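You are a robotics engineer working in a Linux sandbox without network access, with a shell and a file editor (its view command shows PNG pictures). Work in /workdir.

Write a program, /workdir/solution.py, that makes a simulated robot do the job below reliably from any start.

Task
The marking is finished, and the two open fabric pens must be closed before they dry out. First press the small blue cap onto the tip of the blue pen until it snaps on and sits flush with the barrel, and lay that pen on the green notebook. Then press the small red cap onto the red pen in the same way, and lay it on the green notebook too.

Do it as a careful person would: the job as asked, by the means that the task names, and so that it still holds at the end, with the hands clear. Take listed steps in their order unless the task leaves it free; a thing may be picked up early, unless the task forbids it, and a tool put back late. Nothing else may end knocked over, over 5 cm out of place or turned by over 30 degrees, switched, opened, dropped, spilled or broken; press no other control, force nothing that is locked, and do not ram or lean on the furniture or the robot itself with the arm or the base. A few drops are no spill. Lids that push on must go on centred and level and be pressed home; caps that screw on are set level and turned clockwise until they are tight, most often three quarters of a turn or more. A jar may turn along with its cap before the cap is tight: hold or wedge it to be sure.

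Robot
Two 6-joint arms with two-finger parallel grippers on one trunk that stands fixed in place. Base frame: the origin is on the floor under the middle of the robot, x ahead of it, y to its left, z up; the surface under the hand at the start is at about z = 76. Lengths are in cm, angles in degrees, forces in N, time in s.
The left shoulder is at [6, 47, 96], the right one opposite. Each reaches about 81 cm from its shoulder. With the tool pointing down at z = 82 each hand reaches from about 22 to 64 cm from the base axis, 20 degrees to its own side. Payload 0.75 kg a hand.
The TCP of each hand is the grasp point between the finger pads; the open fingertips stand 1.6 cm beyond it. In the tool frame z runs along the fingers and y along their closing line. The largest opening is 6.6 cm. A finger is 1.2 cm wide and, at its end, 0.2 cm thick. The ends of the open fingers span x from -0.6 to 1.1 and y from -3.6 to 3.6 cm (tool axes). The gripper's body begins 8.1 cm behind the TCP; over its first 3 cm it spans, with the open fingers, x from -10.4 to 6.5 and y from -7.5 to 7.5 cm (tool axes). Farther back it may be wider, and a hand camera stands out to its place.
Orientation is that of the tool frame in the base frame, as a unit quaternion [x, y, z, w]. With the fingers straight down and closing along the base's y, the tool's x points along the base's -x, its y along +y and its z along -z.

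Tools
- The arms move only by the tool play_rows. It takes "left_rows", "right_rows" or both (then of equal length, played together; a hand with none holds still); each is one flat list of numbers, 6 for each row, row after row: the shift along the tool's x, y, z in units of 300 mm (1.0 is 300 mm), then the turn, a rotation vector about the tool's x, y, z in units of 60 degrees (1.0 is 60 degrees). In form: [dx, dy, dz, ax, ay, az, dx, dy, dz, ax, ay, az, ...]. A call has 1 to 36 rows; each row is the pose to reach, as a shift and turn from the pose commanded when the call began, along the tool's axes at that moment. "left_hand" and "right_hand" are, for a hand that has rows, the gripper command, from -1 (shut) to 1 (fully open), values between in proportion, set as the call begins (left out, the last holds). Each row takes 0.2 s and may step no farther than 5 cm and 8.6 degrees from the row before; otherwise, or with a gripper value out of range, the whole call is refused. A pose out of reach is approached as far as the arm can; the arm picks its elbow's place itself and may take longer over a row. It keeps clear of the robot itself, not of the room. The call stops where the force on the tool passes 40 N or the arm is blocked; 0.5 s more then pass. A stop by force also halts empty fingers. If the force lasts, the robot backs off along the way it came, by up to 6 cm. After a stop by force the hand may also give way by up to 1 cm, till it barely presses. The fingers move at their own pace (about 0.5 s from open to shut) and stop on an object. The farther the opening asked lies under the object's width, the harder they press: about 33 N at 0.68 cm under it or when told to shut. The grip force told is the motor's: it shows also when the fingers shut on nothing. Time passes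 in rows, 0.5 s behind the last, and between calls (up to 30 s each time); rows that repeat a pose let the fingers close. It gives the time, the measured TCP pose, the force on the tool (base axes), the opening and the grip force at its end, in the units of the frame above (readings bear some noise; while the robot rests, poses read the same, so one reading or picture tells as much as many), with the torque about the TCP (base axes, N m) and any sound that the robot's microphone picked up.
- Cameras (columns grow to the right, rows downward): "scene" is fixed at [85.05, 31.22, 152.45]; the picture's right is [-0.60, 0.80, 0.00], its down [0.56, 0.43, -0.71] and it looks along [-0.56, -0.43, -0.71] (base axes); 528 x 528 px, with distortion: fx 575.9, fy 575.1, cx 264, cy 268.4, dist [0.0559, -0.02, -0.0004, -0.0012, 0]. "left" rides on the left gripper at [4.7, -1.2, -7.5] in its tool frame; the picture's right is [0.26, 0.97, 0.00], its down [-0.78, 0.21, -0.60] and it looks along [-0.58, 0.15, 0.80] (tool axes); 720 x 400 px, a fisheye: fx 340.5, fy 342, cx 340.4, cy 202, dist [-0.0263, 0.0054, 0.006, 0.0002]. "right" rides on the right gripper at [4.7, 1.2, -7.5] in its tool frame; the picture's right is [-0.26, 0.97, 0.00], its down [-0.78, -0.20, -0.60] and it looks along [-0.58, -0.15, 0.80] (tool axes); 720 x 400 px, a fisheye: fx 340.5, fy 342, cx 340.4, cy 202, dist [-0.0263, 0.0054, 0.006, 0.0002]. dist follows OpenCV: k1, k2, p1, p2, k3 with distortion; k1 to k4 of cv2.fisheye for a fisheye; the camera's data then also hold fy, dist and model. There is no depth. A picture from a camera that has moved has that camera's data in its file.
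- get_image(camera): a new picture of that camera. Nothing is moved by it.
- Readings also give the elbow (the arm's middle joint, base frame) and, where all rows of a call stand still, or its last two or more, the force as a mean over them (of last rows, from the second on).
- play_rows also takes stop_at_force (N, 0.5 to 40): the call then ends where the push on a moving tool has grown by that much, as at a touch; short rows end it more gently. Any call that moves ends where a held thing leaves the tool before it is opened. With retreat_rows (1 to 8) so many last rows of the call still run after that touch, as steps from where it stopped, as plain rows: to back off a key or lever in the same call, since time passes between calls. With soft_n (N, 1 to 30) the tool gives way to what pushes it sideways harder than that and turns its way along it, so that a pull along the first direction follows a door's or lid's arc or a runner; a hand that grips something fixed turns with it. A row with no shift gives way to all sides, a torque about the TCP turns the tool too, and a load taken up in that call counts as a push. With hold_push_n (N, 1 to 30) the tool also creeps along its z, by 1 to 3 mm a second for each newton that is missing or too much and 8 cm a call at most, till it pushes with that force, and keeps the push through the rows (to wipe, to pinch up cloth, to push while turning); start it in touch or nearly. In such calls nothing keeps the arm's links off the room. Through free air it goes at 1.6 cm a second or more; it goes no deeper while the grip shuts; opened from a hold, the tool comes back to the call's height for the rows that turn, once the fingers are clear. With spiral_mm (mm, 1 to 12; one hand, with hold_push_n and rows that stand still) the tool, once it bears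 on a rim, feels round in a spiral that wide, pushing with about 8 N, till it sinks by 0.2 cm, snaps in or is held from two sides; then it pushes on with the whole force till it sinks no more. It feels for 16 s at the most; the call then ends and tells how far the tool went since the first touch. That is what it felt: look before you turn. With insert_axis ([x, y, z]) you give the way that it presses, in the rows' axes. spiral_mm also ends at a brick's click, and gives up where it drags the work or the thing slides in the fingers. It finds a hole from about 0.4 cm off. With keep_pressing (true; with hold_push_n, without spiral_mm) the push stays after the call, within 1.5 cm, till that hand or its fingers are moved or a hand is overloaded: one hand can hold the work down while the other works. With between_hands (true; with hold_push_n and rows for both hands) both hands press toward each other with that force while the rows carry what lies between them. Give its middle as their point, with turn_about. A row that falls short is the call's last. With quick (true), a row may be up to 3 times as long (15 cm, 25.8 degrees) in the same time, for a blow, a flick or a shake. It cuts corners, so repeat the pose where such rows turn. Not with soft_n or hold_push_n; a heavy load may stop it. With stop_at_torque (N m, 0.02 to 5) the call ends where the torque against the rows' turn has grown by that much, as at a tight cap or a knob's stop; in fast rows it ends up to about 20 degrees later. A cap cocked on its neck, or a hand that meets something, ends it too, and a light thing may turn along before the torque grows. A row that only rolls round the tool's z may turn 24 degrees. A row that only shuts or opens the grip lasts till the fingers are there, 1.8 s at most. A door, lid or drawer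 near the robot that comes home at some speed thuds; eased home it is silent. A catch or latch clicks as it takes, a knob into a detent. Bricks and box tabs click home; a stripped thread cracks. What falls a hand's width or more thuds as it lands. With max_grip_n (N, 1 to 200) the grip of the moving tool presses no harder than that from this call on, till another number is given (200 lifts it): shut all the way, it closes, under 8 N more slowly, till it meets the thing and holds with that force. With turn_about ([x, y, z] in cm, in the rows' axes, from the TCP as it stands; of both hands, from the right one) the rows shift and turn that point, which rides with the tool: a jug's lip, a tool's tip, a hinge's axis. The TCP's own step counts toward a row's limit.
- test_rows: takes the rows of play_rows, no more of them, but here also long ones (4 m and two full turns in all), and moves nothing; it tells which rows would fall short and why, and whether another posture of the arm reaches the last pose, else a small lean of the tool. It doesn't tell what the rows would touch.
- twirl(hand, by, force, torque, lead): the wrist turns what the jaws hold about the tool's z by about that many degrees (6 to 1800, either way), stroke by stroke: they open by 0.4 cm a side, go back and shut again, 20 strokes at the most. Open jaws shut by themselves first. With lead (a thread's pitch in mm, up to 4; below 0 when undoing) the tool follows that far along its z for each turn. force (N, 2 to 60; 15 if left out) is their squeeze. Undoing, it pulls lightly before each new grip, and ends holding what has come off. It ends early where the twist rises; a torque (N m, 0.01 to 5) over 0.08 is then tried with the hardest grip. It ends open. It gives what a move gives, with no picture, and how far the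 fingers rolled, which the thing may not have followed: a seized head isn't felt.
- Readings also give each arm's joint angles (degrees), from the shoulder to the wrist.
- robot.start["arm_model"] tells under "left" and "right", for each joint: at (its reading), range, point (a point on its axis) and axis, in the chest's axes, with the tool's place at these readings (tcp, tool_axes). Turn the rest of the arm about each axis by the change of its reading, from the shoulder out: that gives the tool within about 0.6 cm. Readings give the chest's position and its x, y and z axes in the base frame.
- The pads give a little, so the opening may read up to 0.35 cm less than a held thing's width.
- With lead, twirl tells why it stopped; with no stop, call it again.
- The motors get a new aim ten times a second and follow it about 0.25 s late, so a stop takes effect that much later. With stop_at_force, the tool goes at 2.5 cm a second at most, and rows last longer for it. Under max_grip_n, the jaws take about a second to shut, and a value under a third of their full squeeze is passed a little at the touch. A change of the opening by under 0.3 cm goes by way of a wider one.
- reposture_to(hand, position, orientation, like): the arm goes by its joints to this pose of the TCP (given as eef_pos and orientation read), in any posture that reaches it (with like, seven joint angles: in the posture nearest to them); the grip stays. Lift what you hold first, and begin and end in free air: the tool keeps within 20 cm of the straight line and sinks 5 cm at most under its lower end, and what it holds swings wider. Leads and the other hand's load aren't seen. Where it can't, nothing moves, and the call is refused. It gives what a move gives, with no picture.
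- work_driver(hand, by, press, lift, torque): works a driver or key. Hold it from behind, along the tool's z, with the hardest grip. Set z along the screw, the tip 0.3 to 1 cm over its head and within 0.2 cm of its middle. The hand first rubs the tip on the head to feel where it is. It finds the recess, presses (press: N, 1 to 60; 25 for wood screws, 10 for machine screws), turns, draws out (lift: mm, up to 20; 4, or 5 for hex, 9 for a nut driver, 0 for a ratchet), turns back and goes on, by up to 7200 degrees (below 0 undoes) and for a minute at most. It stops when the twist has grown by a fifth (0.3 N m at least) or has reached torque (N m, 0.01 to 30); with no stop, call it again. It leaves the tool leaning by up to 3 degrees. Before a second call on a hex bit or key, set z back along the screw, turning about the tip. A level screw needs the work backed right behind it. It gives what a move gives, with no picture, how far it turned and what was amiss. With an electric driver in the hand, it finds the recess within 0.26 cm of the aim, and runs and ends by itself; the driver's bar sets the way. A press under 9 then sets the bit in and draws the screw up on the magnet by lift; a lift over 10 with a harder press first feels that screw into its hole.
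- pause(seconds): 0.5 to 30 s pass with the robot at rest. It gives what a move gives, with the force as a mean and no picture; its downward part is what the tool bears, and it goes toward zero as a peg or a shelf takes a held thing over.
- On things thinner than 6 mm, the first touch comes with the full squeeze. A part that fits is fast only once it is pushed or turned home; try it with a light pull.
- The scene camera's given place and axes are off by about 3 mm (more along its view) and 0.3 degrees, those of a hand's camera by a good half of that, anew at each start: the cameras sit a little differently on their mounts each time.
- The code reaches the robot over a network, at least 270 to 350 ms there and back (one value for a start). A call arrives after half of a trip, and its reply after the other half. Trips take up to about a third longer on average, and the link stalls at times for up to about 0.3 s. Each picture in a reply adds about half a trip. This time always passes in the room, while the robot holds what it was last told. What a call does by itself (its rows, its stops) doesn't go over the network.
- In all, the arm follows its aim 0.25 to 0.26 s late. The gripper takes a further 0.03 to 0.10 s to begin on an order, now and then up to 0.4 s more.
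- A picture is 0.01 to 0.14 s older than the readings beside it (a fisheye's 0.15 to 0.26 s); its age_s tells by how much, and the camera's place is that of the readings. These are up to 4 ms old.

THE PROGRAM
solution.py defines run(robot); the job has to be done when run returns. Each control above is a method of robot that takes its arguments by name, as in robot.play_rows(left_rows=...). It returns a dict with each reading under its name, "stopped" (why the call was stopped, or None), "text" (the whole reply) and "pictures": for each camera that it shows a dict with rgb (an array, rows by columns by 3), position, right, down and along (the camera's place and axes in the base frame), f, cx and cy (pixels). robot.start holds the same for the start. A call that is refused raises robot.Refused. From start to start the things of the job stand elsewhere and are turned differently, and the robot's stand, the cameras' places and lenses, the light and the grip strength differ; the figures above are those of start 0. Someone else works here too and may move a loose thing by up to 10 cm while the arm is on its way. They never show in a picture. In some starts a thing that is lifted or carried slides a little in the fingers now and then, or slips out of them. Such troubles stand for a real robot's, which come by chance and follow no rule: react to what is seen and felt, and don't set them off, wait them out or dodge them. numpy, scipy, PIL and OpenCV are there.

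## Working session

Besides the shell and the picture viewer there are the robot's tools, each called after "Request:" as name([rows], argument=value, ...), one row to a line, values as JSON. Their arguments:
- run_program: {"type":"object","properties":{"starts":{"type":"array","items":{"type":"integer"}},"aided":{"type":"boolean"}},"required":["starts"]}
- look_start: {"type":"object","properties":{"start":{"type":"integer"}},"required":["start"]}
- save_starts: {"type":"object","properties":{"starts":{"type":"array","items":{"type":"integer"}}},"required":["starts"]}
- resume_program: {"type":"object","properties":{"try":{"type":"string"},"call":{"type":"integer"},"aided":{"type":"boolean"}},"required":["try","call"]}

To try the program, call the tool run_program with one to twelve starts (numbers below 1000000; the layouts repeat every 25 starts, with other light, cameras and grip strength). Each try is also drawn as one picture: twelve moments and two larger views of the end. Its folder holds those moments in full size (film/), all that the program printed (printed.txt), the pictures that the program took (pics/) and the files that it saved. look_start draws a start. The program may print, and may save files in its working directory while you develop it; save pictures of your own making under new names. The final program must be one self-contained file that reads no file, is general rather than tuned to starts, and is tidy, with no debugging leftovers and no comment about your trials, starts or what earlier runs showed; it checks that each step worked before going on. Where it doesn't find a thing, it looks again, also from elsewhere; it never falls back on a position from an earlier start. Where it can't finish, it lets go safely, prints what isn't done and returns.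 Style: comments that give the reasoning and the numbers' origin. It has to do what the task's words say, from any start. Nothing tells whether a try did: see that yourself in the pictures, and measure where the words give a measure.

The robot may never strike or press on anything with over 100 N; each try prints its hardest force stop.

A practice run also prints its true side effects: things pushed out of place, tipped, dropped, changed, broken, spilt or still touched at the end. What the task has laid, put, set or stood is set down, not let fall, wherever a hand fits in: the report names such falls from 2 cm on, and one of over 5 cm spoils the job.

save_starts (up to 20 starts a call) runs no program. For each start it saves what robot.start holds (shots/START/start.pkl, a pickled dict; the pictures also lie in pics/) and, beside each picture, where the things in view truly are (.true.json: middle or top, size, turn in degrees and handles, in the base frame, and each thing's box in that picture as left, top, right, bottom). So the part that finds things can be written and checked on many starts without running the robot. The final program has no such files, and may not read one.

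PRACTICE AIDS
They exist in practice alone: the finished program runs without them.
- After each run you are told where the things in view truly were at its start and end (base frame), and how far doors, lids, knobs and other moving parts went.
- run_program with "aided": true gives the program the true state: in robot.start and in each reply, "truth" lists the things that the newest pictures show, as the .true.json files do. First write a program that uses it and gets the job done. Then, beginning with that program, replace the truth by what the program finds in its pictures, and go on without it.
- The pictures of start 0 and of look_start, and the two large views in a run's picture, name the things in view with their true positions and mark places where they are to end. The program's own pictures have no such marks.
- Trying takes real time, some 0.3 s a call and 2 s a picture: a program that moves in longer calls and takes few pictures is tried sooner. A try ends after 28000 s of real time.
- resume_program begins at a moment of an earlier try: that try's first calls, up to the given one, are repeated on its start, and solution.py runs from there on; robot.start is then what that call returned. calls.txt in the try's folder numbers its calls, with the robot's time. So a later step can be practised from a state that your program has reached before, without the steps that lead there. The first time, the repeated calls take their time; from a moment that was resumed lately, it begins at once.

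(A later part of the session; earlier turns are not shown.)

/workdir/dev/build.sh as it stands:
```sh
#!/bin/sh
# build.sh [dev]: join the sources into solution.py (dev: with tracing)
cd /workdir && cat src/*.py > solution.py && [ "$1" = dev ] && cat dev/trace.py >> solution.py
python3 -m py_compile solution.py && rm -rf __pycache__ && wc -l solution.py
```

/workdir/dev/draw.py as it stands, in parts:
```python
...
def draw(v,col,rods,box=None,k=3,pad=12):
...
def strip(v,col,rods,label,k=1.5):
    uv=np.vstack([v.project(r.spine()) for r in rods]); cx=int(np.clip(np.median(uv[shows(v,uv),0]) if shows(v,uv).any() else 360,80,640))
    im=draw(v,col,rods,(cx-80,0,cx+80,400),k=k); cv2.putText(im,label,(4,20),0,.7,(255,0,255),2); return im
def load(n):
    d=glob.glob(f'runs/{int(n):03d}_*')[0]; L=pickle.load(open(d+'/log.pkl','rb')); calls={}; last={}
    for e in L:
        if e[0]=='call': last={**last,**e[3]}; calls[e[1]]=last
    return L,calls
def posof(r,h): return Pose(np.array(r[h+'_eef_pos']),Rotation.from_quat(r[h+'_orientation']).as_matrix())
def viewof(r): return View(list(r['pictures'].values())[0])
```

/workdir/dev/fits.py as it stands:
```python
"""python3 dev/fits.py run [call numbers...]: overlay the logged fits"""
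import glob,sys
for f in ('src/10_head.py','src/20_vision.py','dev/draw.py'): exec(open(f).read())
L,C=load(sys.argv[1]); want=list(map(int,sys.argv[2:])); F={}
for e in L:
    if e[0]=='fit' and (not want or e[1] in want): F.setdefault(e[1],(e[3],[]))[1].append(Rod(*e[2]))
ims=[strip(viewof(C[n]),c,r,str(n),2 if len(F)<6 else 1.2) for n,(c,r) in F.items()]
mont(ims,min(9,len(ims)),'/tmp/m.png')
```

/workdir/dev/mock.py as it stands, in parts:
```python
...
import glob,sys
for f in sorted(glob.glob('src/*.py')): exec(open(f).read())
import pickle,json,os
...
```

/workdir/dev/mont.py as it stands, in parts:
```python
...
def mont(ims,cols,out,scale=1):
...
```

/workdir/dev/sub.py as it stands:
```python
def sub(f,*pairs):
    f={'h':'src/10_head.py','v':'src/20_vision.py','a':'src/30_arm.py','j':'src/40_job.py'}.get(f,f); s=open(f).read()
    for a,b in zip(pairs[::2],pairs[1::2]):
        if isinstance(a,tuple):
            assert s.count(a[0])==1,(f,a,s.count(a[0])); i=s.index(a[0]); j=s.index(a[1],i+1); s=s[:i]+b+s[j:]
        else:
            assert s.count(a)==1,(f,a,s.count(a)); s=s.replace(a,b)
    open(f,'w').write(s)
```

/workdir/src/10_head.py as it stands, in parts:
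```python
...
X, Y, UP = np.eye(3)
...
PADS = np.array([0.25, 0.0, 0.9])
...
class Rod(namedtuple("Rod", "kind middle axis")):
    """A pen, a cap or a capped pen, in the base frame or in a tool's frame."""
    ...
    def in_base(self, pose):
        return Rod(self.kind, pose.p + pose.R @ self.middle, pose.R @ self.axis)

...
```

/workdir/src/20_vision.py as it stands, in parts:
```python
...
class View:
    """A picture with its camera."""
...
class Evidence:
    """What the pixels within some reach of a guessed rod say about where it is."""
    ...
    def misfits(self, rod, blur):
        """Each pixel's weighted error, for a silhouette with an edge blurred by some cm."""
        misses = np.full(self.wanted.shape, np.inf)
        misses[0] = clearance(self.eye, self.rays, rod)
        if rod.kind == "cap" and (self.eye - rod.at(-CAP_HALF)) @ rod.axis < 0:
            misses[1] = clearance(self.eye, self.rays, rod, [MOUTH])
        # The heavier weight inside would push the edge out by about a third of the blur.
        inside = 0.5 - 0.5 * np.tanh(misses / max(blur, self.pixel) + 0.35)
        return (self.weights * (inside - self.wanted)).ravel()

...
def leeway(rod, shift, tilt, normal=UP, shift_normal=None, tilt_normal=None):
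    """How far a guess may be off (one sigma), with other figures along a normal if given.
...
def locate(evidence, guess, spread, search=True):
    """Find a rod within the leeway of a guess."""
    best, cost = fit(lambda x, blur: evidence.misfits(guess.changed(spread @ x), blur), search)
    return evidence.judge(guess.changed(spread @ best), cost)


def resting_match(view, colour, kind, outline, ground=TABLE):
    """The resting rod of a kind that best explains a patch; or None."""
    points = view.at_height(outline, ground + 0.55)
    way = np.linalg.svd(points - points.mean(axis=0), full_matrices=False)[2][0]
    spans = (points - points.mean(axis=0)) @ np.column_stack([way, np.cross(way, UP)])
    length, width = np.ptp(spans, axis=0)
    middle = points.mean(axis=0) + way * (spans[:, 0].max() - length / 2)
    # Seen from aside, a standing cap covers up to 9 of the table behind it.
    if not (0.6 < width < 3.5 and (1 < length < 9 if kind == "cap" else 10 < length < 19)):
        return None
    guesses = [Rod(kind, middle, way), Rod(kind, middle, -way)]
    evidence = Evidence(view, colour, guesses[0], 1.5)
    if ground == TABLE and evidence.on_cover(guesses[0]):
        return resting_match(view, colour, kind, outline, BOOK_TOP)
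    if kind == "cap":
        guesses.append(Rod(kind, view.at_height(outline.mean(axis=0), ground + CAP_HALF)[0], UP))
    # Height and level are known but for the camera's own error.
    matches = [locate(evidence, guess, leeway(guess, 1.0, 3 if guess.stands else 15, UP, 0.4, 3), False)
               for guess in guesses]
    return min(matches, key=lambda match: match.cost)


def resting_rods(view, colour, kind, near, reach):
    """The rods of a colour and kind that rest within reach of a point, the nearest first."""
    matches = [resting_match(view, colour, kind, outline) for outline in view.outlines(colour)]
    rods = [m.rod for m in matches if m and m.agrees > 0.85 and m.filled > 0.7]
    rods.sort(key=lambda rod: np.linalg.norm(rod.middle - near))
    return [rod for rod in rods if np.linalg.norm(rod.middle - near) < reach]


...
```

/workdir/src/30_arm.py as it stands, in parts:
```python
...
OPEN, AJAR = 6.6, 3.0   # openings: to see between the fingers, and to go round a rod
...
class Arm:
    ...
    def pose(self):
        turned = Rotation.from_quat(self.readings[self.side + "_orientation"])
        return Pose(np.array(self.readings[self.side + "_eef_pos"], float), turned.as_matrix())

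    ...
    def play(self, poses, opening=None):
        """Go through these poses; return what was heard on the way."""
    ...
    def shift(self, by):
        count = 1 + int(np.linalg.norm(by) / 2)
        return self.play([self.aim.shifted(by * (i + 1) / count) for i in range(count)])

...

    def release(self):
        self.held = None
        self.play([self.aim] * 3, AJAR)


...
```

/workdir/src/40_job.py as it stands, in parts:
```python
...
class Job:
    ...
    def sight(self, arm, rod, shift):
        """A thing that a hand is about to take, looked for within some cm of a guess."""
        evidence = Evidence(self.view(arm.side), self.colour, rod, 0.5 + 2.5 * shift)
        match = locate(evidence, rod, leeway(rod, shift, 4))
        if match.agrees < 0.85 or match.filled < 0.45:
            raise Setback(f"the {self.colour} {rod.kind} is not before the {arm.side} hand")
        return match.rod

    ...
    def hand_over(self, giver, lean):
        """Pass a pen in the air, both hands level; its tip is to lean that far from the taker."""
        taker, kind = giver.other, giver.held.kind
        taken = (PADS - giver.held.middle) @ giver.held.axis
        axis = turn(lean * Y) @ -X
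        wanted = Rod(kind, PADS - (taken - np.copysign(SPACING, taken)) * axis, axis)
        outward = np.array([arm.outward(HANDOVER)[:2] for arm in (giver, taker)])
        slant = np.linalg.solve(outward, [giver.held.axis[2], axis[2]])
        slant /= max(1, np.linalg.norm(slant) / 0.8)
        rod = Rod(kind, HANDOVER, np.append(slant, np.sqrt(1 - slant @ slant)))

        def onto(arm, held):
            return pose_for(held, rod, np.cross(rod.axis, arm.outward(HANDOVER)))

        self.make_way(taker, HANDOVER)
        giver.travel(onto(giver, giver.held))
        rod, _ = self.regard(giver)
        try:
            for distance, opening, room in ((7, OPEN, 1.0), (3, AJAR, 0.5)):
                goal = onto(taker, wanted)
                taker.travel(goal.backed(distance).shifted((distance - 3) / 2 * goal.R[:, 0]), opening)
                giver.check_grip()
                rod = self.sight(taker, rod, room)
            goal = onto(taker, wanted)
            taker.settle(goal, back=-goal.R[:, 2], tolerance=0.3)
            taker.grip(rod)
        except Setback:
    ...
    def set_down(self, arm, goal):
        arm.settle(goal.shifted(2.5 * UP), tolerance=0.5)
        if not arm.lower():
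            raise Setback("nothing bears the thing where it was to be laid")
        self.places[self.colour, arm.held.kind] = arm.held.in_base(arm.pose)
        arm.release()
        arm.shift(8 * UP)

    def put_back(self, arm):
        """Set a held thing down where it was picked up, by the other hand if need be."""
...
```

```bash
cd /workdir && cat > /tmp/g.py <<'EOF'
import glob,sys
for off in ('+ 0.35','+ 0','- 0.35','- 0.6'):
  for f in sorted(glob.glob('src/*.py'))+['dev/draw.py']: exec(open(f).read().replace('self.pixel) + 0.35','self.pixel) '+off))
  L,C=load(8); print(off)
  def sh(m): return f'{m.rod.middle}{m.rod.axis} a{m.agrees:.2f} f{m.filled:.2f} c{m.cost:.1f}'
  for n,g in((3,Rod('pen',np.array([41.2,13,76.5]),Y)),(5,Rod('pen',np.array([41.2,13,76.5]),Y)),(18,Rod('cap',np.array([37,-6.8,77.7]),UP)),(20,Rod('cap',np.array([37,-6.8,77.7]),UP))):
    print(n,sh(locate(Evidence(viewof(C[n]),'blue',g,2),g,leeway(g,.6,4))))
  for n in (89,96,138):
    g=Rod('capped',np.array([2.05,0,1.1]),-X).in_base(posof(C[n],'left')); m=locate(Evidence(viewof(C[n]),'blue',g,3),g,leeway(g,1,4)); print(n,g.middle,g.axis,sh(m))
mont([strip(viewof(C[n]),'blue',[m.rod],'')],1,'/tmp/m.png')
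EOF
python3 /tmp/g.py
```

```text
+ 0.35
3 [41.25 12.86 76.99][ 0.04  1.   -0.05] a1.00 f0.94 c575.2
5 [41.15 12.83 76.85][ 0.05  1.   -0.01] a1.00 f0.96 c253.7
18 [37.06 -6.84 78.04][-0.03  0.01  1.  ] a1.00 f0.96 c17.6
20 [37.03 -6.79 77.85][-0.04  0.    1.  ] a1.00 f0.95 c22.9
89 [35.09  1.33 94.04] [0.27 0.15 0.95] [34.11  3.01 94.45][0.19 0.16 0.97] a1.00 f0.83 c61.9
96 [34.88  1.44 94.3 ] [0.27 0.17 0.95] [33.65  2.58 94.46][0.2  0.21 0.96] a1.00 f0.79 c75.4
138 [34.35  1.79 93.95] [0.27 0.17 0.95] [33.12  3.02 94.08][0.19 0.21 0.96] a1.00 f0.77 c83.7
+ 0
3 [41.23 12.94 76.75][ 0.05  1.   -0.03] a1.00 f0.95 c573.1
5 [41.13 12.94 76.66][ 0.05  1.   -0.01] a1.00 f0.98 c253.1
18 [37.09 -6.81 77.92][-0.03  0.    1.  ] a1.00 f0.97 c17.0
20 [37.07 -6.76 77.74][-0.04 -0.    1.  ] a1.00 f0.97 c22.7
89 [35.09  1.33 94.04] [0.27 0.15 0.95] [34.25  3.36 94.66][0.19 0.15 0.97] a1.00 f0.86 c64.1
96 [34.88  1.44 94.3 ] [0.27 0.17 0.95] [33.79  2.94 94.63][0.19 0.19 0.96] a1.00 f0.80 c76.5
138 [34.35  1.79 93.95] [0.27 0.17 0.95] [33.24  3.38 94.22][0.19 0.19 0.96] a1.00 f0.78 c85.1
- 0.35
3 [41.19 13.01 76.39][ 0.05  1.   -0.03] a1.00 f0.97 c572.2
5 [41.11 13.03 76.48][ 0.05  1.   -0.01] a1.00 f0.99 c253.0
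18 [37.12 -6.77 77.79][-0.03 -0.    1.  ] a1.00 f0.98 c16.7
20 [37.1  -6.74 77.63][-0.04 -0.    1.  ] a1.00 f0.99 c22.7
89 [35.09  1.33 94.04] [0.27 0.15 0.95] [34.34  3.61 94.78][0.18 0.14 0.97] a1.00 f0.87 c66.6
96 [34.88  1.44 94.3 ] [0.27 0.17 0.95] [33.91  3.29 94.73][0.19 0.17 0.97] a1.00 f0.82 c78.4
138 [34.35  1.79 93.95] [0.27 0.17 0.95] [33.32  3.65 94.28][0.18 0.18 0.97] a1.00 f0.79 c87.2
- 0.6
3 [41.17 13.05 76.21][ 0.05  1.   -0.02] a1.00 f0.98 c572.1
5 [41.09 13.08 76.36][ 0.05  1.   -0.  ] a1.00 f0.99 c253.1
18 [37.15 -6.74 77.7 ][-0.04 -0.01  1.  ] a1.00 f1.00 c16.6
20 [37.13 -6.72 77.56][-0.04 -0.01  1.  ] a1.00 f1.00 c22.8
89 [35.09  1.33 94.04] [0.27 0.15 0.95] [34.37  3.73 94.82][0.18 0.14 0.97] a1.00 f0.87 c68.4
96 [34.88  1.44 94.3 ] [0.27 0.17 0.95] [33.98  3.5  94.79][0.18 0.16 0.97] a1.00 f0.83 c80.1
138 [34.35  1.79 93.95] [0.27 0.17 0.95] [33.39  3.83 94.37][0.18 0.17 0.97] a1.00 f0.80 c89.1
```

View /tmp/m.png

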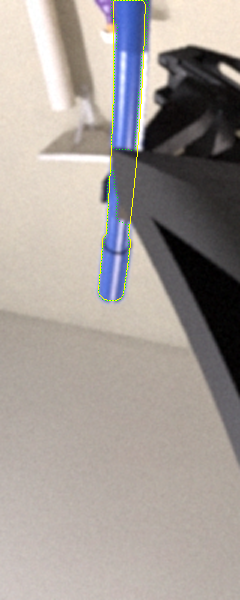

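```bash
cd /workdir && cat > /tmp/p.py <<'EOF'
exec(open('dev/sub.py').read())
sub('v','self.pixel) + 0.35)','self.pixel) - 0.3)',
'    return min(matches, key=lambda match: match.cost)','    # From afar, a standing cap looks like one that lies pointing away; it is the likelier.\n    return min(matches, key=lambda match: match.cost - 3 * match.rod.stands)',
'm.filled > 0.7]','m.filled > 0.6]')
sub('j',
'''        match = locate(evidence, rod, leeway(rod, shift, 4))
''','''        # A hand's error in angle shifts things sideways in its picture, but hardly in depth.
        match = locate(evidence, rod, leeway(rod, shift, 4, arm.pose.R[:, 2], 0.3))
''',
'wanted = Rod(kind, PADS - (taken','wanted = Rod(kind, PADS - [0, 0, 0.3] - (taken',
'((7, OPEN, 1.0), (3, AJAR, 0.5))','((7, OPEN, 1.3), (3, AJAR, 0.5))',
'''        arm.release()
        arm.shift(8 * UP)

    def put_back''','''        arm.release(1.7)   # it comes to rest between the fingers and cannot roll off
        arm.release()
        arm.shift(8 * UP)

    def put_back''')
sub('a','def release(self):','def release(self, opening=AJAR):','self.play([self.aim] * 3, AJAR)','self.play([self.aim] * 3, opening)')
EOF
python3 /tmp/p.py; (python3 dev/t_scene.py > /tmp/ts.txt 2>&1; python3 /tmp/f.py >> /tmp/ts.txt &) ; time python3 dev/mock.py 0 5; cat /tmp/ts.txt; dev/build.sh dev
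```

```text
===== 0
Both pens are capped and lie on the notebook.
OK t 239 calls 124 pics 34 [3.5, 2.9]
===== 5
Both pens are capped and lie on the notebook.
OK t 296 calls 142 pics 40 [3.5, 3.2]
shots/2 0.4s ['FALSE blue cap [39.32 -8.85 76.52] 0.99 0.87', "MISSING blue {'blue fabric pen'}"]
shots/4 0.4s ['FALSE blue cap [39.14 -9.08 76.55] 0.99 0.92', "MISSING blue {'blue fabric pen'}"]
shots/8 0.4s ['blue blue fabric pen as pen [-0.02 -1.   -0.04] 1.00 0.92', 'blue pen cap as cap [ 0.74 -0.67  0.02] 0.99 0.65', 'FALSE red cap [ 74.71 -87.01  76.59] 0.98 0.85']
shots/9 0.5s ['blue blue fabric pen as pen [-0.06 -1.    0.01] 1.00 0.91', 'blue pen cap as cap [-0.7   0.72  0.01] 0.99 0.87']
shots/10 0.5s ['blue pen cap as cap [-0.87  0.5  -0.  ] 0.99 0.71']
shots/17 0.4s ['blue blue fabric pen as pen [-0.06 -1.   -0.  ] 1.00 0.92', 'blue pen cap as cap [ 0.6  -0.8   0.02] 0.99 0.71']
shots/20 0.6s ['FALSE red cap [ 72.74 -84.29  77.89] 0.98 0.59']
shots/29 0.3s ['blue pen cap as cap [-0.54 -0.84  0.  ] 0.99 0.76']
shots/33 0.6s ['blue blue fabric pen as pen [-0.07 -1.    0.02] 1.00 0.92', 'blue pen cap as cap [ 0.67 -0.74  0.03] 0.99 0.71', 'FALSE red cap [ 76.2  -90.21  76.63] 0.97 0.93']
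shots/38 0.2s ['blue pen cap as cap [-0.82  0.58  0.04] 0.98 0.72']
[0.63 1.   0.95] [1.66 1.   1.  ] [0.09 0.98 0.65]
3 [41.2  13.   76.49][ 0.05  1.   -0.02] a1.00 f0.96 c437.7 0.19403791427612305
18 [37.14 -6.75 77.73][-0.03  0.    1.  ] a1.00 f0.97 c9.7 0.12428474426269531
20 [37.1  -6.73 77.63][-0.03  0.    1.  ] a1.00 f0.99 c14.5 0.14748787879943848
31 [2.04 0.03 1.18][-1.  0. -0.] a1.00 f0.69 c90.0 False [0.29 0.02 1.56][ 0.04  0.   -1.  ] a0.85 f0.93 c50.0 False 0.7s 0.3s
    off [ 0.36  0.13 -0.19 -0.03 -0.02  0.  ] 0.99 0.34 0.99 0.77 [-0.32  0.35  0.02] gap 2.65 true 2.65 ang [0.05 3.6  0.12]
41 [2.08 0.04 1.2 ][-1.    0.   -0.01] a1.00 f0.67 c89.9 False [0.25 0.02 1.55][ 0.06  0.   -1.  ] a0.90 f0.94 c50.6 False 0.6s 0.5s
    off [ 0.44  0.32 -0.66 -0.06  0.01  0.  ] 0.99 0.36 0.99 0.80 [-0.25 -0.19 -0.01] gap 4.62 true 4.15 ang [-0.26 -0.7  -0.03]
45 [2.08 0.05 1.19][-1.  0. -0.] a1.00 f0.67 c94.6 False [0.3  0.05 1.56][ 0.04 -0.   -1.  ] a0.85 f0.92 c42.0 False 1.4s 0.5s
    off [ 0.27  0.32 -0.4  -0.05  0.01  0.  ] 0.98 0.33 0.99 0.78 [-0.31 -0.23 -0.01] gap 2.42 true 2.15 ang [0.01 0.08 0.  ]
55 [2.05 0.04 1.19][-1.    0.   -0.01] a1.00 f0.68 c92.0 False [0.26 0.03 1.57][ 0.06  0.   -1.  ] a0.91 f0.93 c35.0 False 0.6s 0.4s
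    off [ 0.42  0.36 -0.56 -0.04  0.02  0.01] 0.98 0.24 0.99 0.76 [-0.66  0.12  0.04] gap 4.83 true 4.45 ang [-4.    2.54  0.19]
60 [2.08 0.08 1.19][-1.  0. -0.] a1.00 f0.63 c102.8 False [0.29 0.01 1.58][ 0.04 -0.   -1.  ] a0.85 f0.90 c51.7 False 0.6s 0.4s
    off [ 0.26  0.27 -0.41 -0.05  0.02  0.01] 0.99 0.43 0.99 0.79 [0.03 0.13 0.01] gap 1.91 true 1.75 ang [-0.06 -0.25 -0.02]
65 [2.08 0.07 1.2 ][-1.  0. -0.] a1.00 f0.64 c110.5 False [0.38 0.04 1.65][ 0.03 -0.   -1.  ] a0.85 f0.90 c36.2 False 0.6s 0.4s
    off [ 0.19  0.27 -0.34 -0.06  0.02  0.01] 0.99 0.42 0.99 0.77 [-0.04 -0.1  -0.01] gap 1.14 true 0.95 ang [0.13 0.09 0.  ]
1144 solution.py
real	0m39.654s
user	0m42.929s
sys	0m0.887s
```

Request:
run_program(starts=[0,1], aided=true)

```text
start 0: the program ran to its end; ended at 281 s after 176 calls; force stops 0; side effects: none; picture: runs/009_start0/film.png
truly, at the start (base frame, cm): blue fabric pen middle [41.3, 13.7, 76.5], turned -3.0 degrees; notebook middle [51.8, -14.4, 76.7], turned 76.0 degrees; red fabric pen middle [33.3, 13.7, 76.5], turned -3.0 degrees; pen cap middle [37.0, -7.0, 77.7], turned -90.0 degrees; pen cap middle [31.0, -7.0, 77.7], turned -90.0 degrees; pocket welt piece middle [67.0, -12.0, 76.1], its own corners [[58.0, -7.0, 76.0], [58.0, -16.9, 76.0], [75.9, -17.1, 76.1], [76.0, -7.1, 76.0]], 100% lying open; pattern weight middle [59.0, 23.5, 77.5], turned -90.0 degrees
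truly, at the end (base frame, cm): blue fabric pen middle [50.8, -17.2, 77.9], turned -126.0 degrees; notebook middle [50.7, -16.0, 76.6], turned 75.0 degrees; red fabric pen middle [51.7, -12.8, 77.9], turned 55.0 degrees; pen cap middle [46.9, -9.6, 77.9], turned 54.0 degrees; pen cap middle [55.5, -20.6, 78.0], turned -126.0 degrees; pattern weight middle [66.5, 23.7, 77.5], turned -70.0 degrees
a1.00 f0.82 OFF [-0.05  0.02 -0.  ] gap 1.02 ang [ 0.45 -0.13  0.02]
   !! 135 ['heard: snap']
137 206s press  left right [-0.06 -0.01  1.  ] 1.02 -> None 
      TRUE [('red fab', [37.5, -0.2, 94.6], -76.0, 23), ('pen cap', [39.5, 0.7, 99.9], -91.0, 23)]
142 214s held_match view142 capped[2.08 0.   1.02][-1.    0.    0.03] -> [capped[2.1  0.01 1.06][-1.    0.    0.02] a0.95 f0.92 c82.4, False] gain 0.3
      TRUE [('red fab', [37.4, -0.2, 94.7], -76.0, 23), ('pen cap', [39.5, 0.8, 100.0], -91.0, 23)]
145 220s sight  right capped[37.1  -0.25 94.68][0.34 0.17 0.92] 1.30 -> capped[35.42  0.28 95.07][0.31 0.24 0.92] a0.99 f0.93
      TRUE [('red fab', [37.4, -0.1, 94.7], -76.0, 23), ('pen cap', [39.4, 0.8, 100.0], -91.0, 23)]
147 222s sight  right capped[35.42  0.28 95.07][0.31 0.24 0.92] 0.50 -> capped[35.61  0.35 95.2 ][0.31 0.24 0.92] a0.98 f0.92
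149 228s settle right P[34.76 -0.59 93.83]z[ 0.55  0.84 -0.03]x[-0.13  0.05 -0.99] -> None  at [34.8  -0.55 93.83] lead [ 0.21  0.04 -0.39]
150 229s grip right capped[35.61  0.35 95.2 ][0.31 0.24 0.92] -> None  held capped[-1.47  0.    1.07][-0.94  0.    0.34] w0.91
153 237s hand_over  left 20 -> None 
153 237s laying_pose  right -> P[ 51.05 -11.82  78.46]z[ 0.3  -0.17 -0.94]x[-0.82  0.46 -0.34] 
      TRUE [('red fab', [52.5, -13.3, 85.5], -127.0, 88), ('pen cap', [57.4, -16.4, 85.7], -137.0, 88)]
155 242s held_match view155 capped[-1.47  0.    1.07][-0.94  0.    0.34] -> [capped[-0.03  0.16 -0.2 ][-1.    0.01 -0.04] a0.83 f0.84 c142.9, True] gain 18.2
      TRUE [('red fab', [52.5, -13.3, 85.6], -127.0, 88)]
156 242s laying_pose  right -> P[ 53.4  -12.91  77.78]z[ 0.1   0.1  -0.99]x[ 0.87 -0.49  0.04] 
160 255s settle right P[ 53.4  -12.91  80.28]z[ 0.1   0.1  -0.99]x[ 0.87 -0.49  0.04] -> None  at [ 53.33 -12.91  80.13] lead [-0.1  -0.33 -0.75]
166 261s lower right -> True  at [ 53.61 -12.78  79.03] lead [-0.1  -0.33 -0.75]
      TRUE [('blue fa', [50.8, -17.2, 77.9], -126.0, 89), ('noteboo', [50.7, -16.0, 76.6], 75.0, 0), ('red fab', [51.7, -12.8, 77.9], 55.0, 89), ('pen cap', [55.5, -20.6, 78.0], -126.0, 89), ('pen cap', [46.9, -9.6, 77.9], 54.0, 90)]
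171 268s resting_rods view171 red capped [ 53.49 -12.92  79.2 ] 14 -> [capped[ 51.89 -12.69  77.75][-0.87  0.49 -0.  ]] 
171 268s lies_on_book  right -> True 
174 276s resting_rods view174 blue capped [ 51.78 -16.42  77.6 ] 14 -> [capped[ 51.32 -16.83  77.49][ 0.85 -0.52  0.05]] 
174 276s lies_on_book  right -> True 
Both pens are capped and lie on the notebook.

start 1: the program ran to its end; ended at 272 s after 169 calls; force stops 0; side effects: none; picture: runs/009_start1/film.png
truly, at the start (base frame, cm): blue fabric pen middle [41.3, 18.7, 76.5], turned -3.0 degrees; notebook middle [48.3, -4.6, 76.6], turned 173.0 degrees; red fabric pen middle [33.3, 18.7, 76.5], turned -3.0 degrees; pen cap middle [37.0, -2.0, 77.7], turned -90.0 degrees; pen cap middle [31.0, -2.0, 77.7], turned -90.0 degrees; pattern weight middle [59.0, 28.5, 77.5], turned -90.0 degrees; pattern weight middle [66.5, 28.7, 77.5], turned -70.0 degrees; pocket welt piece middle [67.0, -7.0, 76.1], its own corners [[58.0, -2.0, 76.0], [58.0, -12.0, 76.0], [76.0, -12.0, 76.1], [76.0, -2.0, 76.0]], 100% lying open; pattern weight middle [74.0, 28.3, 77.5], turned -50.0 degrees
truly, at the end (base frame, cm): blue fabric pen middle [46.4, -4.5, 77.9], turned -5.0 degrees; notebook middle [48.7, -4.6, 76.6], turned 173.0 degrees; red fabric pen middle [52.1, -5.2, 77.9], turned -9.0 degrees; pattern weight middle [59.0, 28.5, 77.5], turned -90.0 degrees; pen cap middle [45.7, 1.2, 77.9], turned -172.0 degrees; pattern weight middle [66.5, 28.7, 77.5], turned -70.0 degrees; pen cap middle [53.0, 0.5, 77.9], turned -11.0 degrees
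h view118 cap[0.36 0.   1.49][ 0.03  0.   -1.  ] -> [cap[ 0.5  -0.03  1.54][ 0.03 -0.   -1.  ] a0.83 f0.96 c61.1, False] gain 0.7
118 191s paired_match -> [-0.53 -0.22 -0.35 -0.02 -0.   -0.  ] a1.00 f0.56 a1.00 f0.79 OFF [ 0.06 -0.    0.  ] gap 1.01 ang [1.32 0.43 0.03]
   !! 130 ['heard: snap']
132 208s press  left right [-0.03 -0.01  1.  ] 1.01 -> None 
      TRUE [('red fab', [36.4, -0.9, 94.7], -67.0, 24), ('pen cap', [38.5, 0.1, 100.0], -94.0, 24)]
137 215s held_match view137 capped[2.17 0.   0.76][-1.    0.    0.03] -> [capped[ 2.22 -0.06  0.73][-1.   -0.01  0.01] a0.93 f0.93 c85.4, False] gain 1.2
      TRUE [('red fab', [36.4, -0.8, 94.8], -67.0, 23), ('pen cap', [38.5, 0.2, 100.1], -94.0, 23)]
140 223s sight  right capped[36.82 -0.2  94.62][0.33 0.18 0.93] 1.30 -> capped[36.43  0.21 96.05][0.31 0.14 0.94] a0.95 f0.89
142 225s sight  right capped[36.43  0.21 96.05][0.31 0.14 0.94] 0.50 -> capped[35.84 -0.69 95.76][0.32 0.16 0.93] a0.98 f0.91
143 228s settle right P[35.   -1.5  94.42]z[0.56 0.83 0.03]x[-0.14  0.13 -0.98] -> None  at [35.04 -1.6  94.52] lead [ 0.07 -0.   -0.59]
144 230s grip right capped[35.84 -0.69 95.76][0.32 0.16 0.93] -> None  held capped[-1.23  0.    1.17][-0.94  0.    0.35] w0.9
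147 238s hand_over  left 20 -> None 
147 238s laying_pose  right -> P[51.68 -6.65 78.62]z[ 0.05  0.34 -0.94]x[-0.13 -0.93 -0.35] 
      TRUE [('red fab', [51.7, -5.6, 86.3], -8.0, 91), ('pen cap', [52.5, 0.1, 86.2], -7.0, 91)]
149 243s held_match view149 capped[-1.23  0.    1.17][-0.94  0.    0.35] -> [capped[-1.16  0.01  1.2 ][-0.93 -0.    0.36] a0.98 f0.97 c46.5, False] gain 0.1
150 243s laying_pose  right -> P[51.68 -6.65 78.62]z[ 0.05  0.34 -0.94]x[-0.13 -0.93 -0.35] 
152 248s settle right P[51.68 -6.65 81.12]z[ 0.05  0.34 -0.94]x[-0.13 -0.93 -0.35] -> None  at [51.82 -6.32 81.27] lead [-0.06 -0.33 -0.73]
160 257s lower right -> True  at [51.98 -6.27 79.19] lead [-0.06 -0.33 -0.73]
      TRUE [('blue fa', [46.4, -4.5, 77.9], -5.0, 89), ('noteboo', [48.7, -4.6, 76.6], 173.0, 0), ('red fab', [52.1, -5.2, 77.9], -9.0, 89), ('pen cap', [53.0, 0.5, 77.9], -11.0, 90), ('pen cap', [45.7, 1.2, 77.9], -172.0, 90)]
165 264s resting_rods view165 red capped [52.21 -4.72 78.54] 14 -> [capped[52.22 -4.7  77.75][0.14 0.99 0.02]] 
165 264s lies_on_book  right -> True 
167 267s resting_rods view167 blue capped [46.35 -3.82 77.38] 14 -> [capped[46.36 -3.89 77.46][-0.13  0.99  0.02]] 
167 267s lies_on_book  right -> True 
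Both pens are capped and lie on the notebook.
```

View /workdir/runs/009_start0/film.png

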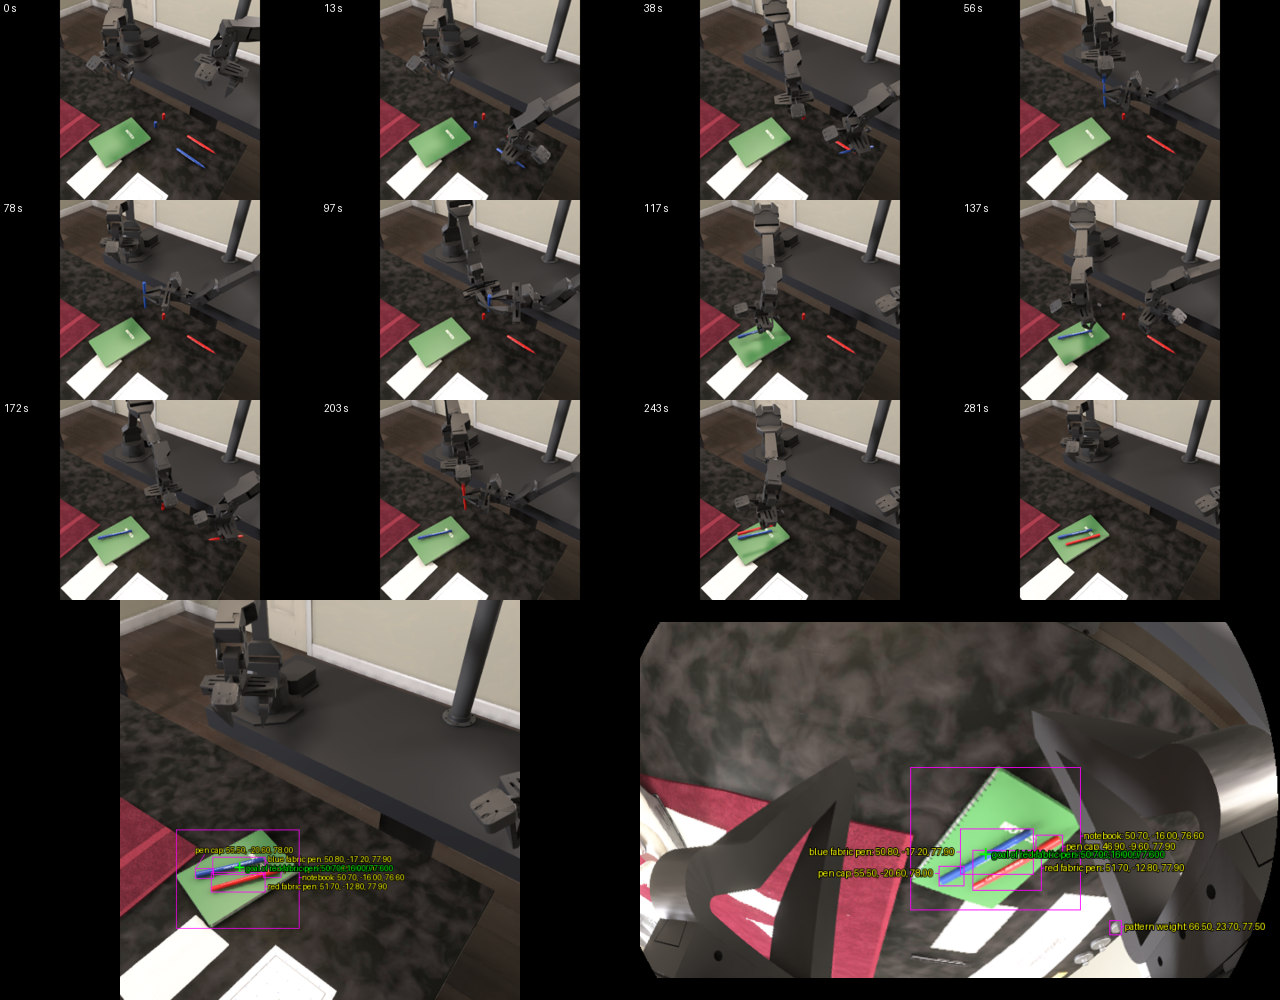

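```bash
cd /workdir; cut -c1-230 runs/009_start0/printed.txt | sed -n 7,90p; python3 dev/fits.py 9 2>&1 | tail -3
```

```text
3 4s resting_rods view3 blue pen [42.06 13.74 76.51] 14 -> [pen[41.2  12.97 76.52][ 0.05  1.   -0.02]] 
4 7s settle left P[41.3  15.12 79.88]z[ 0.  0. -1.]x[-0.05 -1.    0.  ] -> None  at [41.48 15.07 79.82] lead [-0.18  0.05 -0.64]
5 7s sight  left pen[41.2  12.97 76.52][ 0.05  1.   -0.02] 0.60 -> pen[41.13 13.   76.53][ 0.05  1.   -0.02] a1.00 f0.98
6 10s settle left P[41.23 15.14 79.4 ]z[ 0.  0. -1.]x[-0.05 -1.    0.  ] -> None  at [41.11 15.09 79.39] lead [-0.06  0.1  -0.63]
13 17s lower left -> True  at [41.25 14.95 77.66] lead [-0.06  0.1  -0.63]
14 19s grip left pen[41.13 13.   76.53][ 0.05  1.   -0.02] -> None  held pen[1.93 0.   1.16][-1.    0.    0.01] w0.91
      TRUE [('blue fa', [36.4, 20.8, 82.9], -131.0, 90)]
18 28s resting_rods view18 blue cap [37.83 -7.06 77.69] 14 -> [cap[37.11 -6.74 77.72][-0.03 -0.    1.  ]] 
19 31s settle right P[37.24 -6.55 81.82]z[ 0.  0. -1.]x[-0.61 -0.79  0.  ] -> None  at [37.4  -6.34 81.84] lead [-0.16 -0.21 -0.72]
      TRUE [('blue fa', [36.4, 20.9, 82.9], -131.0, 90)]
20 31s sight  right cap[37.11 -6.74 77.72][-0.03 -0.    1.  ] 0.60 -> cap[37.06 -6.74 77.75][-0.05 -0.02  1.  ] a1.00 f0.98
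21 34s settle right P[37.17 -6.56 79.35]z[ 0.  0. -1.]x[-0.61 -0.79  0.  ] -> None  at [37.08 -6.71 79.22] lead [-0.07 -0.05 -0.6 ]
22 36s grip right cap[37.06 -6.74 77.75][-0.05 -0.02  1.  ] -> None  held cap[-0.03  0.    1.29][ 0.04  0.   -1.  ] w1.17
      TRUE [('blue fa', [36.4, 20.9, 83.0], -131.0, 90), ('pen cap', [36.7, -7.6, 83.4], -87.0, 2)]
24 38s held_match view24 cap[-0.03  0.    1.29][ 0.04  0.   -1.  ] -> [cap[ 0.07 -0.04  1.37][ 0.04  0.   -1.  ] a0.98 f0.96 c43.3, False] gain 0.2
      TRUE [('pen cap', [35.9, -13.1, 102.9], -90.0, 4)]
26 40s held_match view26 pen[1.93 0.   1.16][-1.    0.    0.01] -> [pen[1.72 0.08 1.19][-1.   -0.   -0.03] a1.00 f0.94 c75.3, False] gain 2.0
      TRUE [('blue fa', [36.3, -12.7, 91.1], -87.0, 1), ('pen cap', [36.1, -13.0, 101.6], -90.0, 4)]
29 46s held_match view29 pen[1.93 0.   1.16][-1.    0.    0.01] -> [pen[1.92 0.07 1.28][-1.    0.   -0.01] a1.00 f0.68 c93.2, False] gain 0.6
      TRUE [('blue fa', [36.3, -12.8, 91.1], -87.0, 1)]
30 46s held_match view30 cap[-0.03  0.    1.29][ 0.04  0.   -1.  ] -> [cap[ 0.11 -0.02  1.47][ 0.03 -0.   -1.  ] a0.87 f0.93 c42.9, False] gain 2.5
30 46s paired_match -> [ 0.26  0.36 -0.62 -0.06  0.01  0.  ] a0.99 f0.42 a0.99 f0.78 OFF [-0.16 -0.42 -0.  ] gap 2.41 ang [4.83 0.12 0.1 ]
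32 53s settle right P[ 36.31 -12.22 101.53]z[ 0.04 -0.04 -1.  ]x[-0.67 -0.74  0.  ] -> None  at [ 36.34 -12.18 101.52] lead [-0.05 -0.23 -0.01]
      TRUE [('blue fa', [36.3, -12.8, 91.2], -88.0, 1), ('pen cap', [36.3, -12.6, 100.1], -91.0, 2)]
33 53s held_match view33 pen[1.93 0.   1.16][-1.    0.    0.01] -> [pen[1.92 0.04 1.28][-1.    0.   -0.01] a0.98 f0.69 c104.8, False] gain 0.5
      TRUE [('blue fa', [36.3, -12.9, 91.2], -88.0, 1), ('pen cap', [36.2, -12.6, 100.1], -91.0, 2)]
34 53s held_match view34 cap[-0.03  0.    1.29][ 0.04  0.   -1.  ] -> [cap[ 0.1  -0.02  1.47][ 0.04  0.   -1.  ] a0.85 f0.94 c47.3, False] gain 1.1
34 53s paired_match -> [ 0.16  0.34 -0.57 -0.06  0.01  0.  ] a0.99 f0.46 a1.00 f0.79 OFF [0.16 0.15 0.01] gap 0.85 ang [ 0.   -0.06  0.  ]
35 56s settle right P[ 36.19 -12.33 101.46]z[ 0.04 -0.05 -1.  ]x[-0.67 -0.74  0.01] -> None  at [ 36.18 -12.38 101.45] lead [-0.04 -0.17 -0.  ]
      TRUE [('pen cap', [36.1, -12.8, 100.0], -91.0, 2)]
36 56s held_match view36 pen[1.93 0.   1.16][-1.    0.    0.01] -> [pen[1.85 0.04 1.27][-1.    0.   -0.02] a0.96 f0.69 c106.4, False] gain 0.2
37 56s held_match view37 cap[-0.03  0.    1.29][ 0.04  0.   -1.  ] -> [cap[ 0.12 -0.02  1.48][ 0.03  0.   -1.  ] a0.84 f0.94 c45.6, False] gain 1.9
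37 56s paired_match -> [ 0.21  0.37 -0.55 -0.05  0.    0.  ] a0.99 f0.43 a1.00 f0.77 OFF [-0.06 -0.11 -0.  ] gap 0.69 ang [ 0.12 -0.11  0.01]
   !! 49 ['heard: snap']
51 72s press  left right [-0.06  0.02  1.  ] 0.69 -> None 
      TRUE [('blue fa', [37.4, -0.1, 94.6], -79.0, 22), ('pen cap', [39.2, 1.0, 100.0], -81.0, 22)]
56 80s held_match view56 capped[1.93 0.   1.16][-1.    0.    0.01] -> [capped[1.81 0.02 1.26][-1.   -0.   -0.03] a1.00 f0.75 c94.2, False] gain 0.9
      TRUE [('blue fa', [37.4, 0.0, 94.7], -79.0, 22), ('pen cap', [39.2, 1.1, 100.1], -81.0, 22)]
59 87s sight  right capped[37.22 -0.22 94.85][0.3  0.21 0.93] 1.30 -> capped[36.06  1.4  95.46][0.24 0.22 0.95] a0.99 f0.80
      TRUE [('blue fa', [37.4, 0.0, 94.8], -79.0, 22)]
61 89s sight  right capped[36.06  1.4  95.46][0.24 0.22 0.95] 0.50 -> capped[36.33  1.09 95.55][0.25 0.23 0.94] a1.00 f0.75
63 94s settle right P[35.54  0.13 93.98]z[0.55 0.83 0.01]x[-0.06  0.06 -1.  ] -> None  at [35.55  0.13 93.98] lead [ 0.11  0.12 -0.34]
64 96s grip right capped[36.33  1.09 95.55][0.25 0.23 0.94] -> None  held capped[-1.56  0.    1.2 ][-0.94  0.    0.34] w0.77
68 105s hand_over  left 20 -> None 
68 105s laying_pose  right -> P[ 50.21 -14.67  78.54]z[ 0.3  -0.17 -0.94]x[-0.82  0.46 -0.34] 
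      TRUE [('blue fa', [51.3, -15.8, 86.3], -121.0, 92), ('pen cap', [56.1, -19.0, 86.1], -121.0, 92), ('pen cap', [84.5, -18.5, 76.6], -8.0, 89)]
70 110s held_match view70 capped[-1.56  0.    1.2 ][-0.94  0.    0.34] -> [capped[-1.45 -0.06  1.21][-0.94 -0.01  0.34] a0.99 f0.80 c63.9, False] gain 0.2
      TRUE [('pen cap', [56.2, -18.9, 86.1], -121.0, 92)]
71 110s laying_pose  right -> P[ 50.21 -14.67  78.54]z[ 0.3  -0.17 -0.94]x[-0.82  0.46 -0.34] 
74 117s settle right P[ 50.21 -14.67  81.04]z[ 0.3  -0.17 -0.94]x[-0.82  0.46 -0.34] -> None  at [ 50.08 -14.76  80.85] lead [-0.02 -0.29 -0.58]
81 124s lower right -> True  at [ 50.34 -14.65  79.32] lead [-0.02 -0.29 -0.58]
      TRUE [('blue fa', [51.1, -16.8, 77.9], -126.0, 89), ('noteboo', [51.4, -15.2, 76.7], 75.0, 0), ('pen cap', [55.8, -20.3, 78.0], -127.0, 89)]
86 130s resting_rods view86 blue capped [ 51.99 -15.55  78.74] 14 -> [capped[ 51.78 -16.42  77.6 ][ 0.84 -0.53  0.05]] 
86 130s lies_on_book  right -> True 
89 137s resting_rods view89 red pen [34.09 13.76 76.58] 14 -> [pen[33.15 12.92 76.62][ 0.04  1.   -0.03]] 
90 140s settle left P[33.24 15.07 79.96]z[ 0.  0. -1.]x[-0.04 -1.    0.  ] -> None  at [33.41 15.   79.97] lead [-0.23  0.17 -0.64]
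91 140s sight  left pen[33.15 12.92 76.62][ 0.04  1.   -0.03] 0.60 -> pen[33.08 12.96 76.69][ 0.04  1.   -0.04] a0.99 f0.98
92 143s settle left P[33.18 15.11 79.52]z[ 0.  0. -1.]x[-0.04 -1.    0.  ] -> None  at [33.08 15.2  79.47] lead [-0.13  0.08 -0.59]
99 150s lower left -> True  at [33.19 15.04 77.69] lead [-0.13  0.08 -0.59]
100 152s grip left pen[33.08 12.96 76.69][ 0.04  1.   -0.04] -> None  held pen[2.08 0.   1.02][-1.    0.    0.03] w0.91
      TRUE [('red fab', [30.0, 21.3, 83.5], -146.0, 93)]
105 163s resting_rods view105 red cap [31.89 -7.01 77.71] 14 -> [cap[31.03 -6.79 77.88][-0.03 -0.    1.  ]] 
106 166s settle right P[31.14 -6.58 81.98]z[ 0.  0. -1.]x[-0.53 -0.85  0.  ] -> None  at [31.39 -6.58 82.1 ] lead [-0.27 -0.3  -0.7 ]
107 166s sight  right cap[31.03 -6.79 77.88][-0.03 -0.    1.  ] 0.60 -> cap[31.01 -6.78 77.88][-0.04 -0.01  1.  ] a1.00 f0.99
108 169s settle right P[31.11 -6.57 79.48]z[ 0.  0. -1.]x[-0.53 -0.85  0.  ] -> None  at [31.01 -6.74 79.47] lead [-0.17 -0.13 -0.69]
109 170s grip right cap[31.01 -6.78 77.88][-0.04 -0.01  1.  ] -> None  held cap[0.04 0.   1.5 ][ 0.03  0.   -1.  ] w1.17
      TRUE [('red fab', [30.0, 21.3, 83.6], -145.0, 93), ('pen cap', [30.7, -7.7, 83.5], -90.0, 3)]
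111 172s held_match view111 cap[0.04 0.   1.5 ][ 0.03  0.   -1.  ] -> [cap[ 0.12 -0.1   1.4 ][ 0.04 -0.   -1.  ] a0.77 f0.96 c42.3, False] gain 0.8
      TRUE [('pen cap', [36.0, -13.0, 103.0], -98.0, 4)]
113 175s held_match view113 pen[2.08 0.   1.02][-1.    0.    0.03] -> [pen[1.96 0.03 0.99][-1.   -0.    0.02] a0.84 f0.98 c110.6, False] gain 0.4
      TRUE [('red fab', [36.3, -12.9, 91.0], -83.0, 1), ('pen cap', [36.2, -12.7, 101.4], -99.0, 4)]
116 181s held_match view116 pen[2.08 0.   1.02][-1.    0.    0.03] -> [pen[2.09 0.01 1.09][-1.   -0.    0.02] a0.96 f0.94 c72.6, False] gain 0.0
      TRUE [('red fab', [36.3, -12.9, 91.1], -83.0, 1), ('pen cap', [36.2, -12.8, 101.4], -99.0, 4)]
117 181s held_match view117 cap[0.04 0.   1.5 ][ 0.03  0.   -1.  ] -> [cap[ 0.16 -0.    1.53][ 0.03 -0.   -1.  ] a0.79 f0.93 c51.4, False] gain 1.0
117 181s paired_match -> [ 0.23  0.02 -0.08 -0.05 -0.01 -0.  ] a0.99 f0.52 a0.99 f0.82 OFF [-0.12  0.32 -0.  ] gap 2.01 ang [3.52 1.46 0.08]
120 189s settle right P[ 36.29 -12.78 102.04]z[ 0.03 -0.01 -1.  ]x[-0.67 -0.74 -0.02] -> None  at [ 36.25 -12.77 102.05] lead [-0.01 -0.24 -0.07]
      TRUE [('red fab', [36.3, -13.0, 91.1], -83.0, 1), ('pen cap', [36.2, -13.1, 100.3], -99.0, 1)]
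121 189s held_match view121 pen[2.08 0.   1.02][-1.    0.    0.03] -> [pen[2.07 0.01 1.07][-1.   -0.    0.02] a0.94 f0.95 c87.0, False] gain 0.0
122 189s held_match view122 cap[0.04 0.   1.5 ][ 0.03  0.   -1.  ] -> [cap[0.2  0.03 1.59][ 0.03 -0.   -1.  ] a0.79 f0.93 c52.1, False] gain 1.3
122 189s paired_match -> [ 0.21  0.1  -0.23 -0.05 -0.   -0.  ] a0.99 f0.55 a1.00 f0.82 OFF [-0.05  0.02 -0.  ] gap 1.02 ang [ 0.45 -0.13  0.02]
   !! 135 ['heard: snap']
137 206s press  left right [-0.06 -0.01  1.  ] 1.02 -> None 
      TRUE [('red fab', [37.5, -0.2, 94.6], -76.0, 23), ('pen cap', [39.5, 0.7, 99.9], -91.0, 23)]
142 214s held_match view142 capped[2.08 0.   1.02][-1.    0.    0.03] -> [capped[2.1  0.01 1.06][-1.    0.    0.02] a0.95 f0.92 c82.4, False] gain 0.3
```

```bash
cd /workdir && python3 - <<'EOF'
exec(open('dev/sub.py').read())
sub('dev/draw.py',"d=glob.glob(f'runs/{int(n):03d}_*')[0]","n,_,s=str(n).partition('_'); d=glob.glob(f'runs/{int(n):03d}_start{s or \"*\"}')[0]")
EOF
python3 dev/fits.py 9_0 59 61 70 111 113 145 147 155 171
```

```text
(no output)
```

View /tmp/m.png

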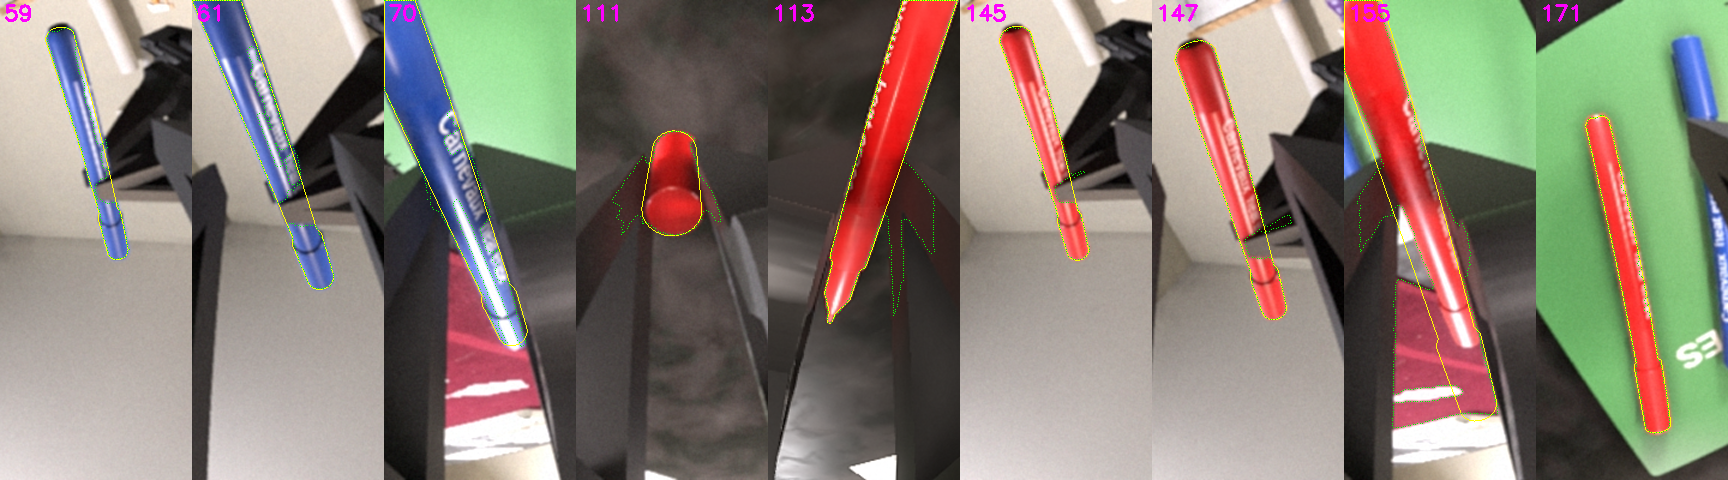

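```bash
cd /workdir && cat > /tmp/g.py <<'EOF'
import glob,sys
for f in sorted(glob.glob('src/*.py'))+['dev/draw.py']: exec(open(f).read())
L,C=load('9_0'); ims=[]
def vis(v):
    rgb=cv2.GaussianBlur(v.rgb.astype(np.float32),(0,0),.9); ex=rgb[...,0]-rgb[...,1:].max(2); t=(rgb[...,2]-rgb[...,1])/np.maximum(ex,1)
    m=ex>np.minimum(.28*rgb[...,0]+4,55)
    a=cv2.applyColorMap(np.clip((t+.25)/.7*255,0,255).astype(np.uint8),cv2.COLORMAP_JET)*m[...,None]
    b=cv2.applyColorMap(np.clip(ex*1.5,0,255).astype(np.uint8),cv2.COLORMAP_JET)*m[...,None]
    return [v.rgb[:,:,::-1].copy(),a.astype(np.uint8),b.astype(np.uint8)]
for n in (113,155,171): ims+=vis(viewof(C[n]))
for s in (22,3): ims+=vis(View(pickle.load(open(f'shots/{s}/start.pkl','rb'))['pictures']['right']))
mont(ims,3,'/tmp/m.png',.7)
EOF
python3 /tmp/g.py
```

```text
(no output)
```

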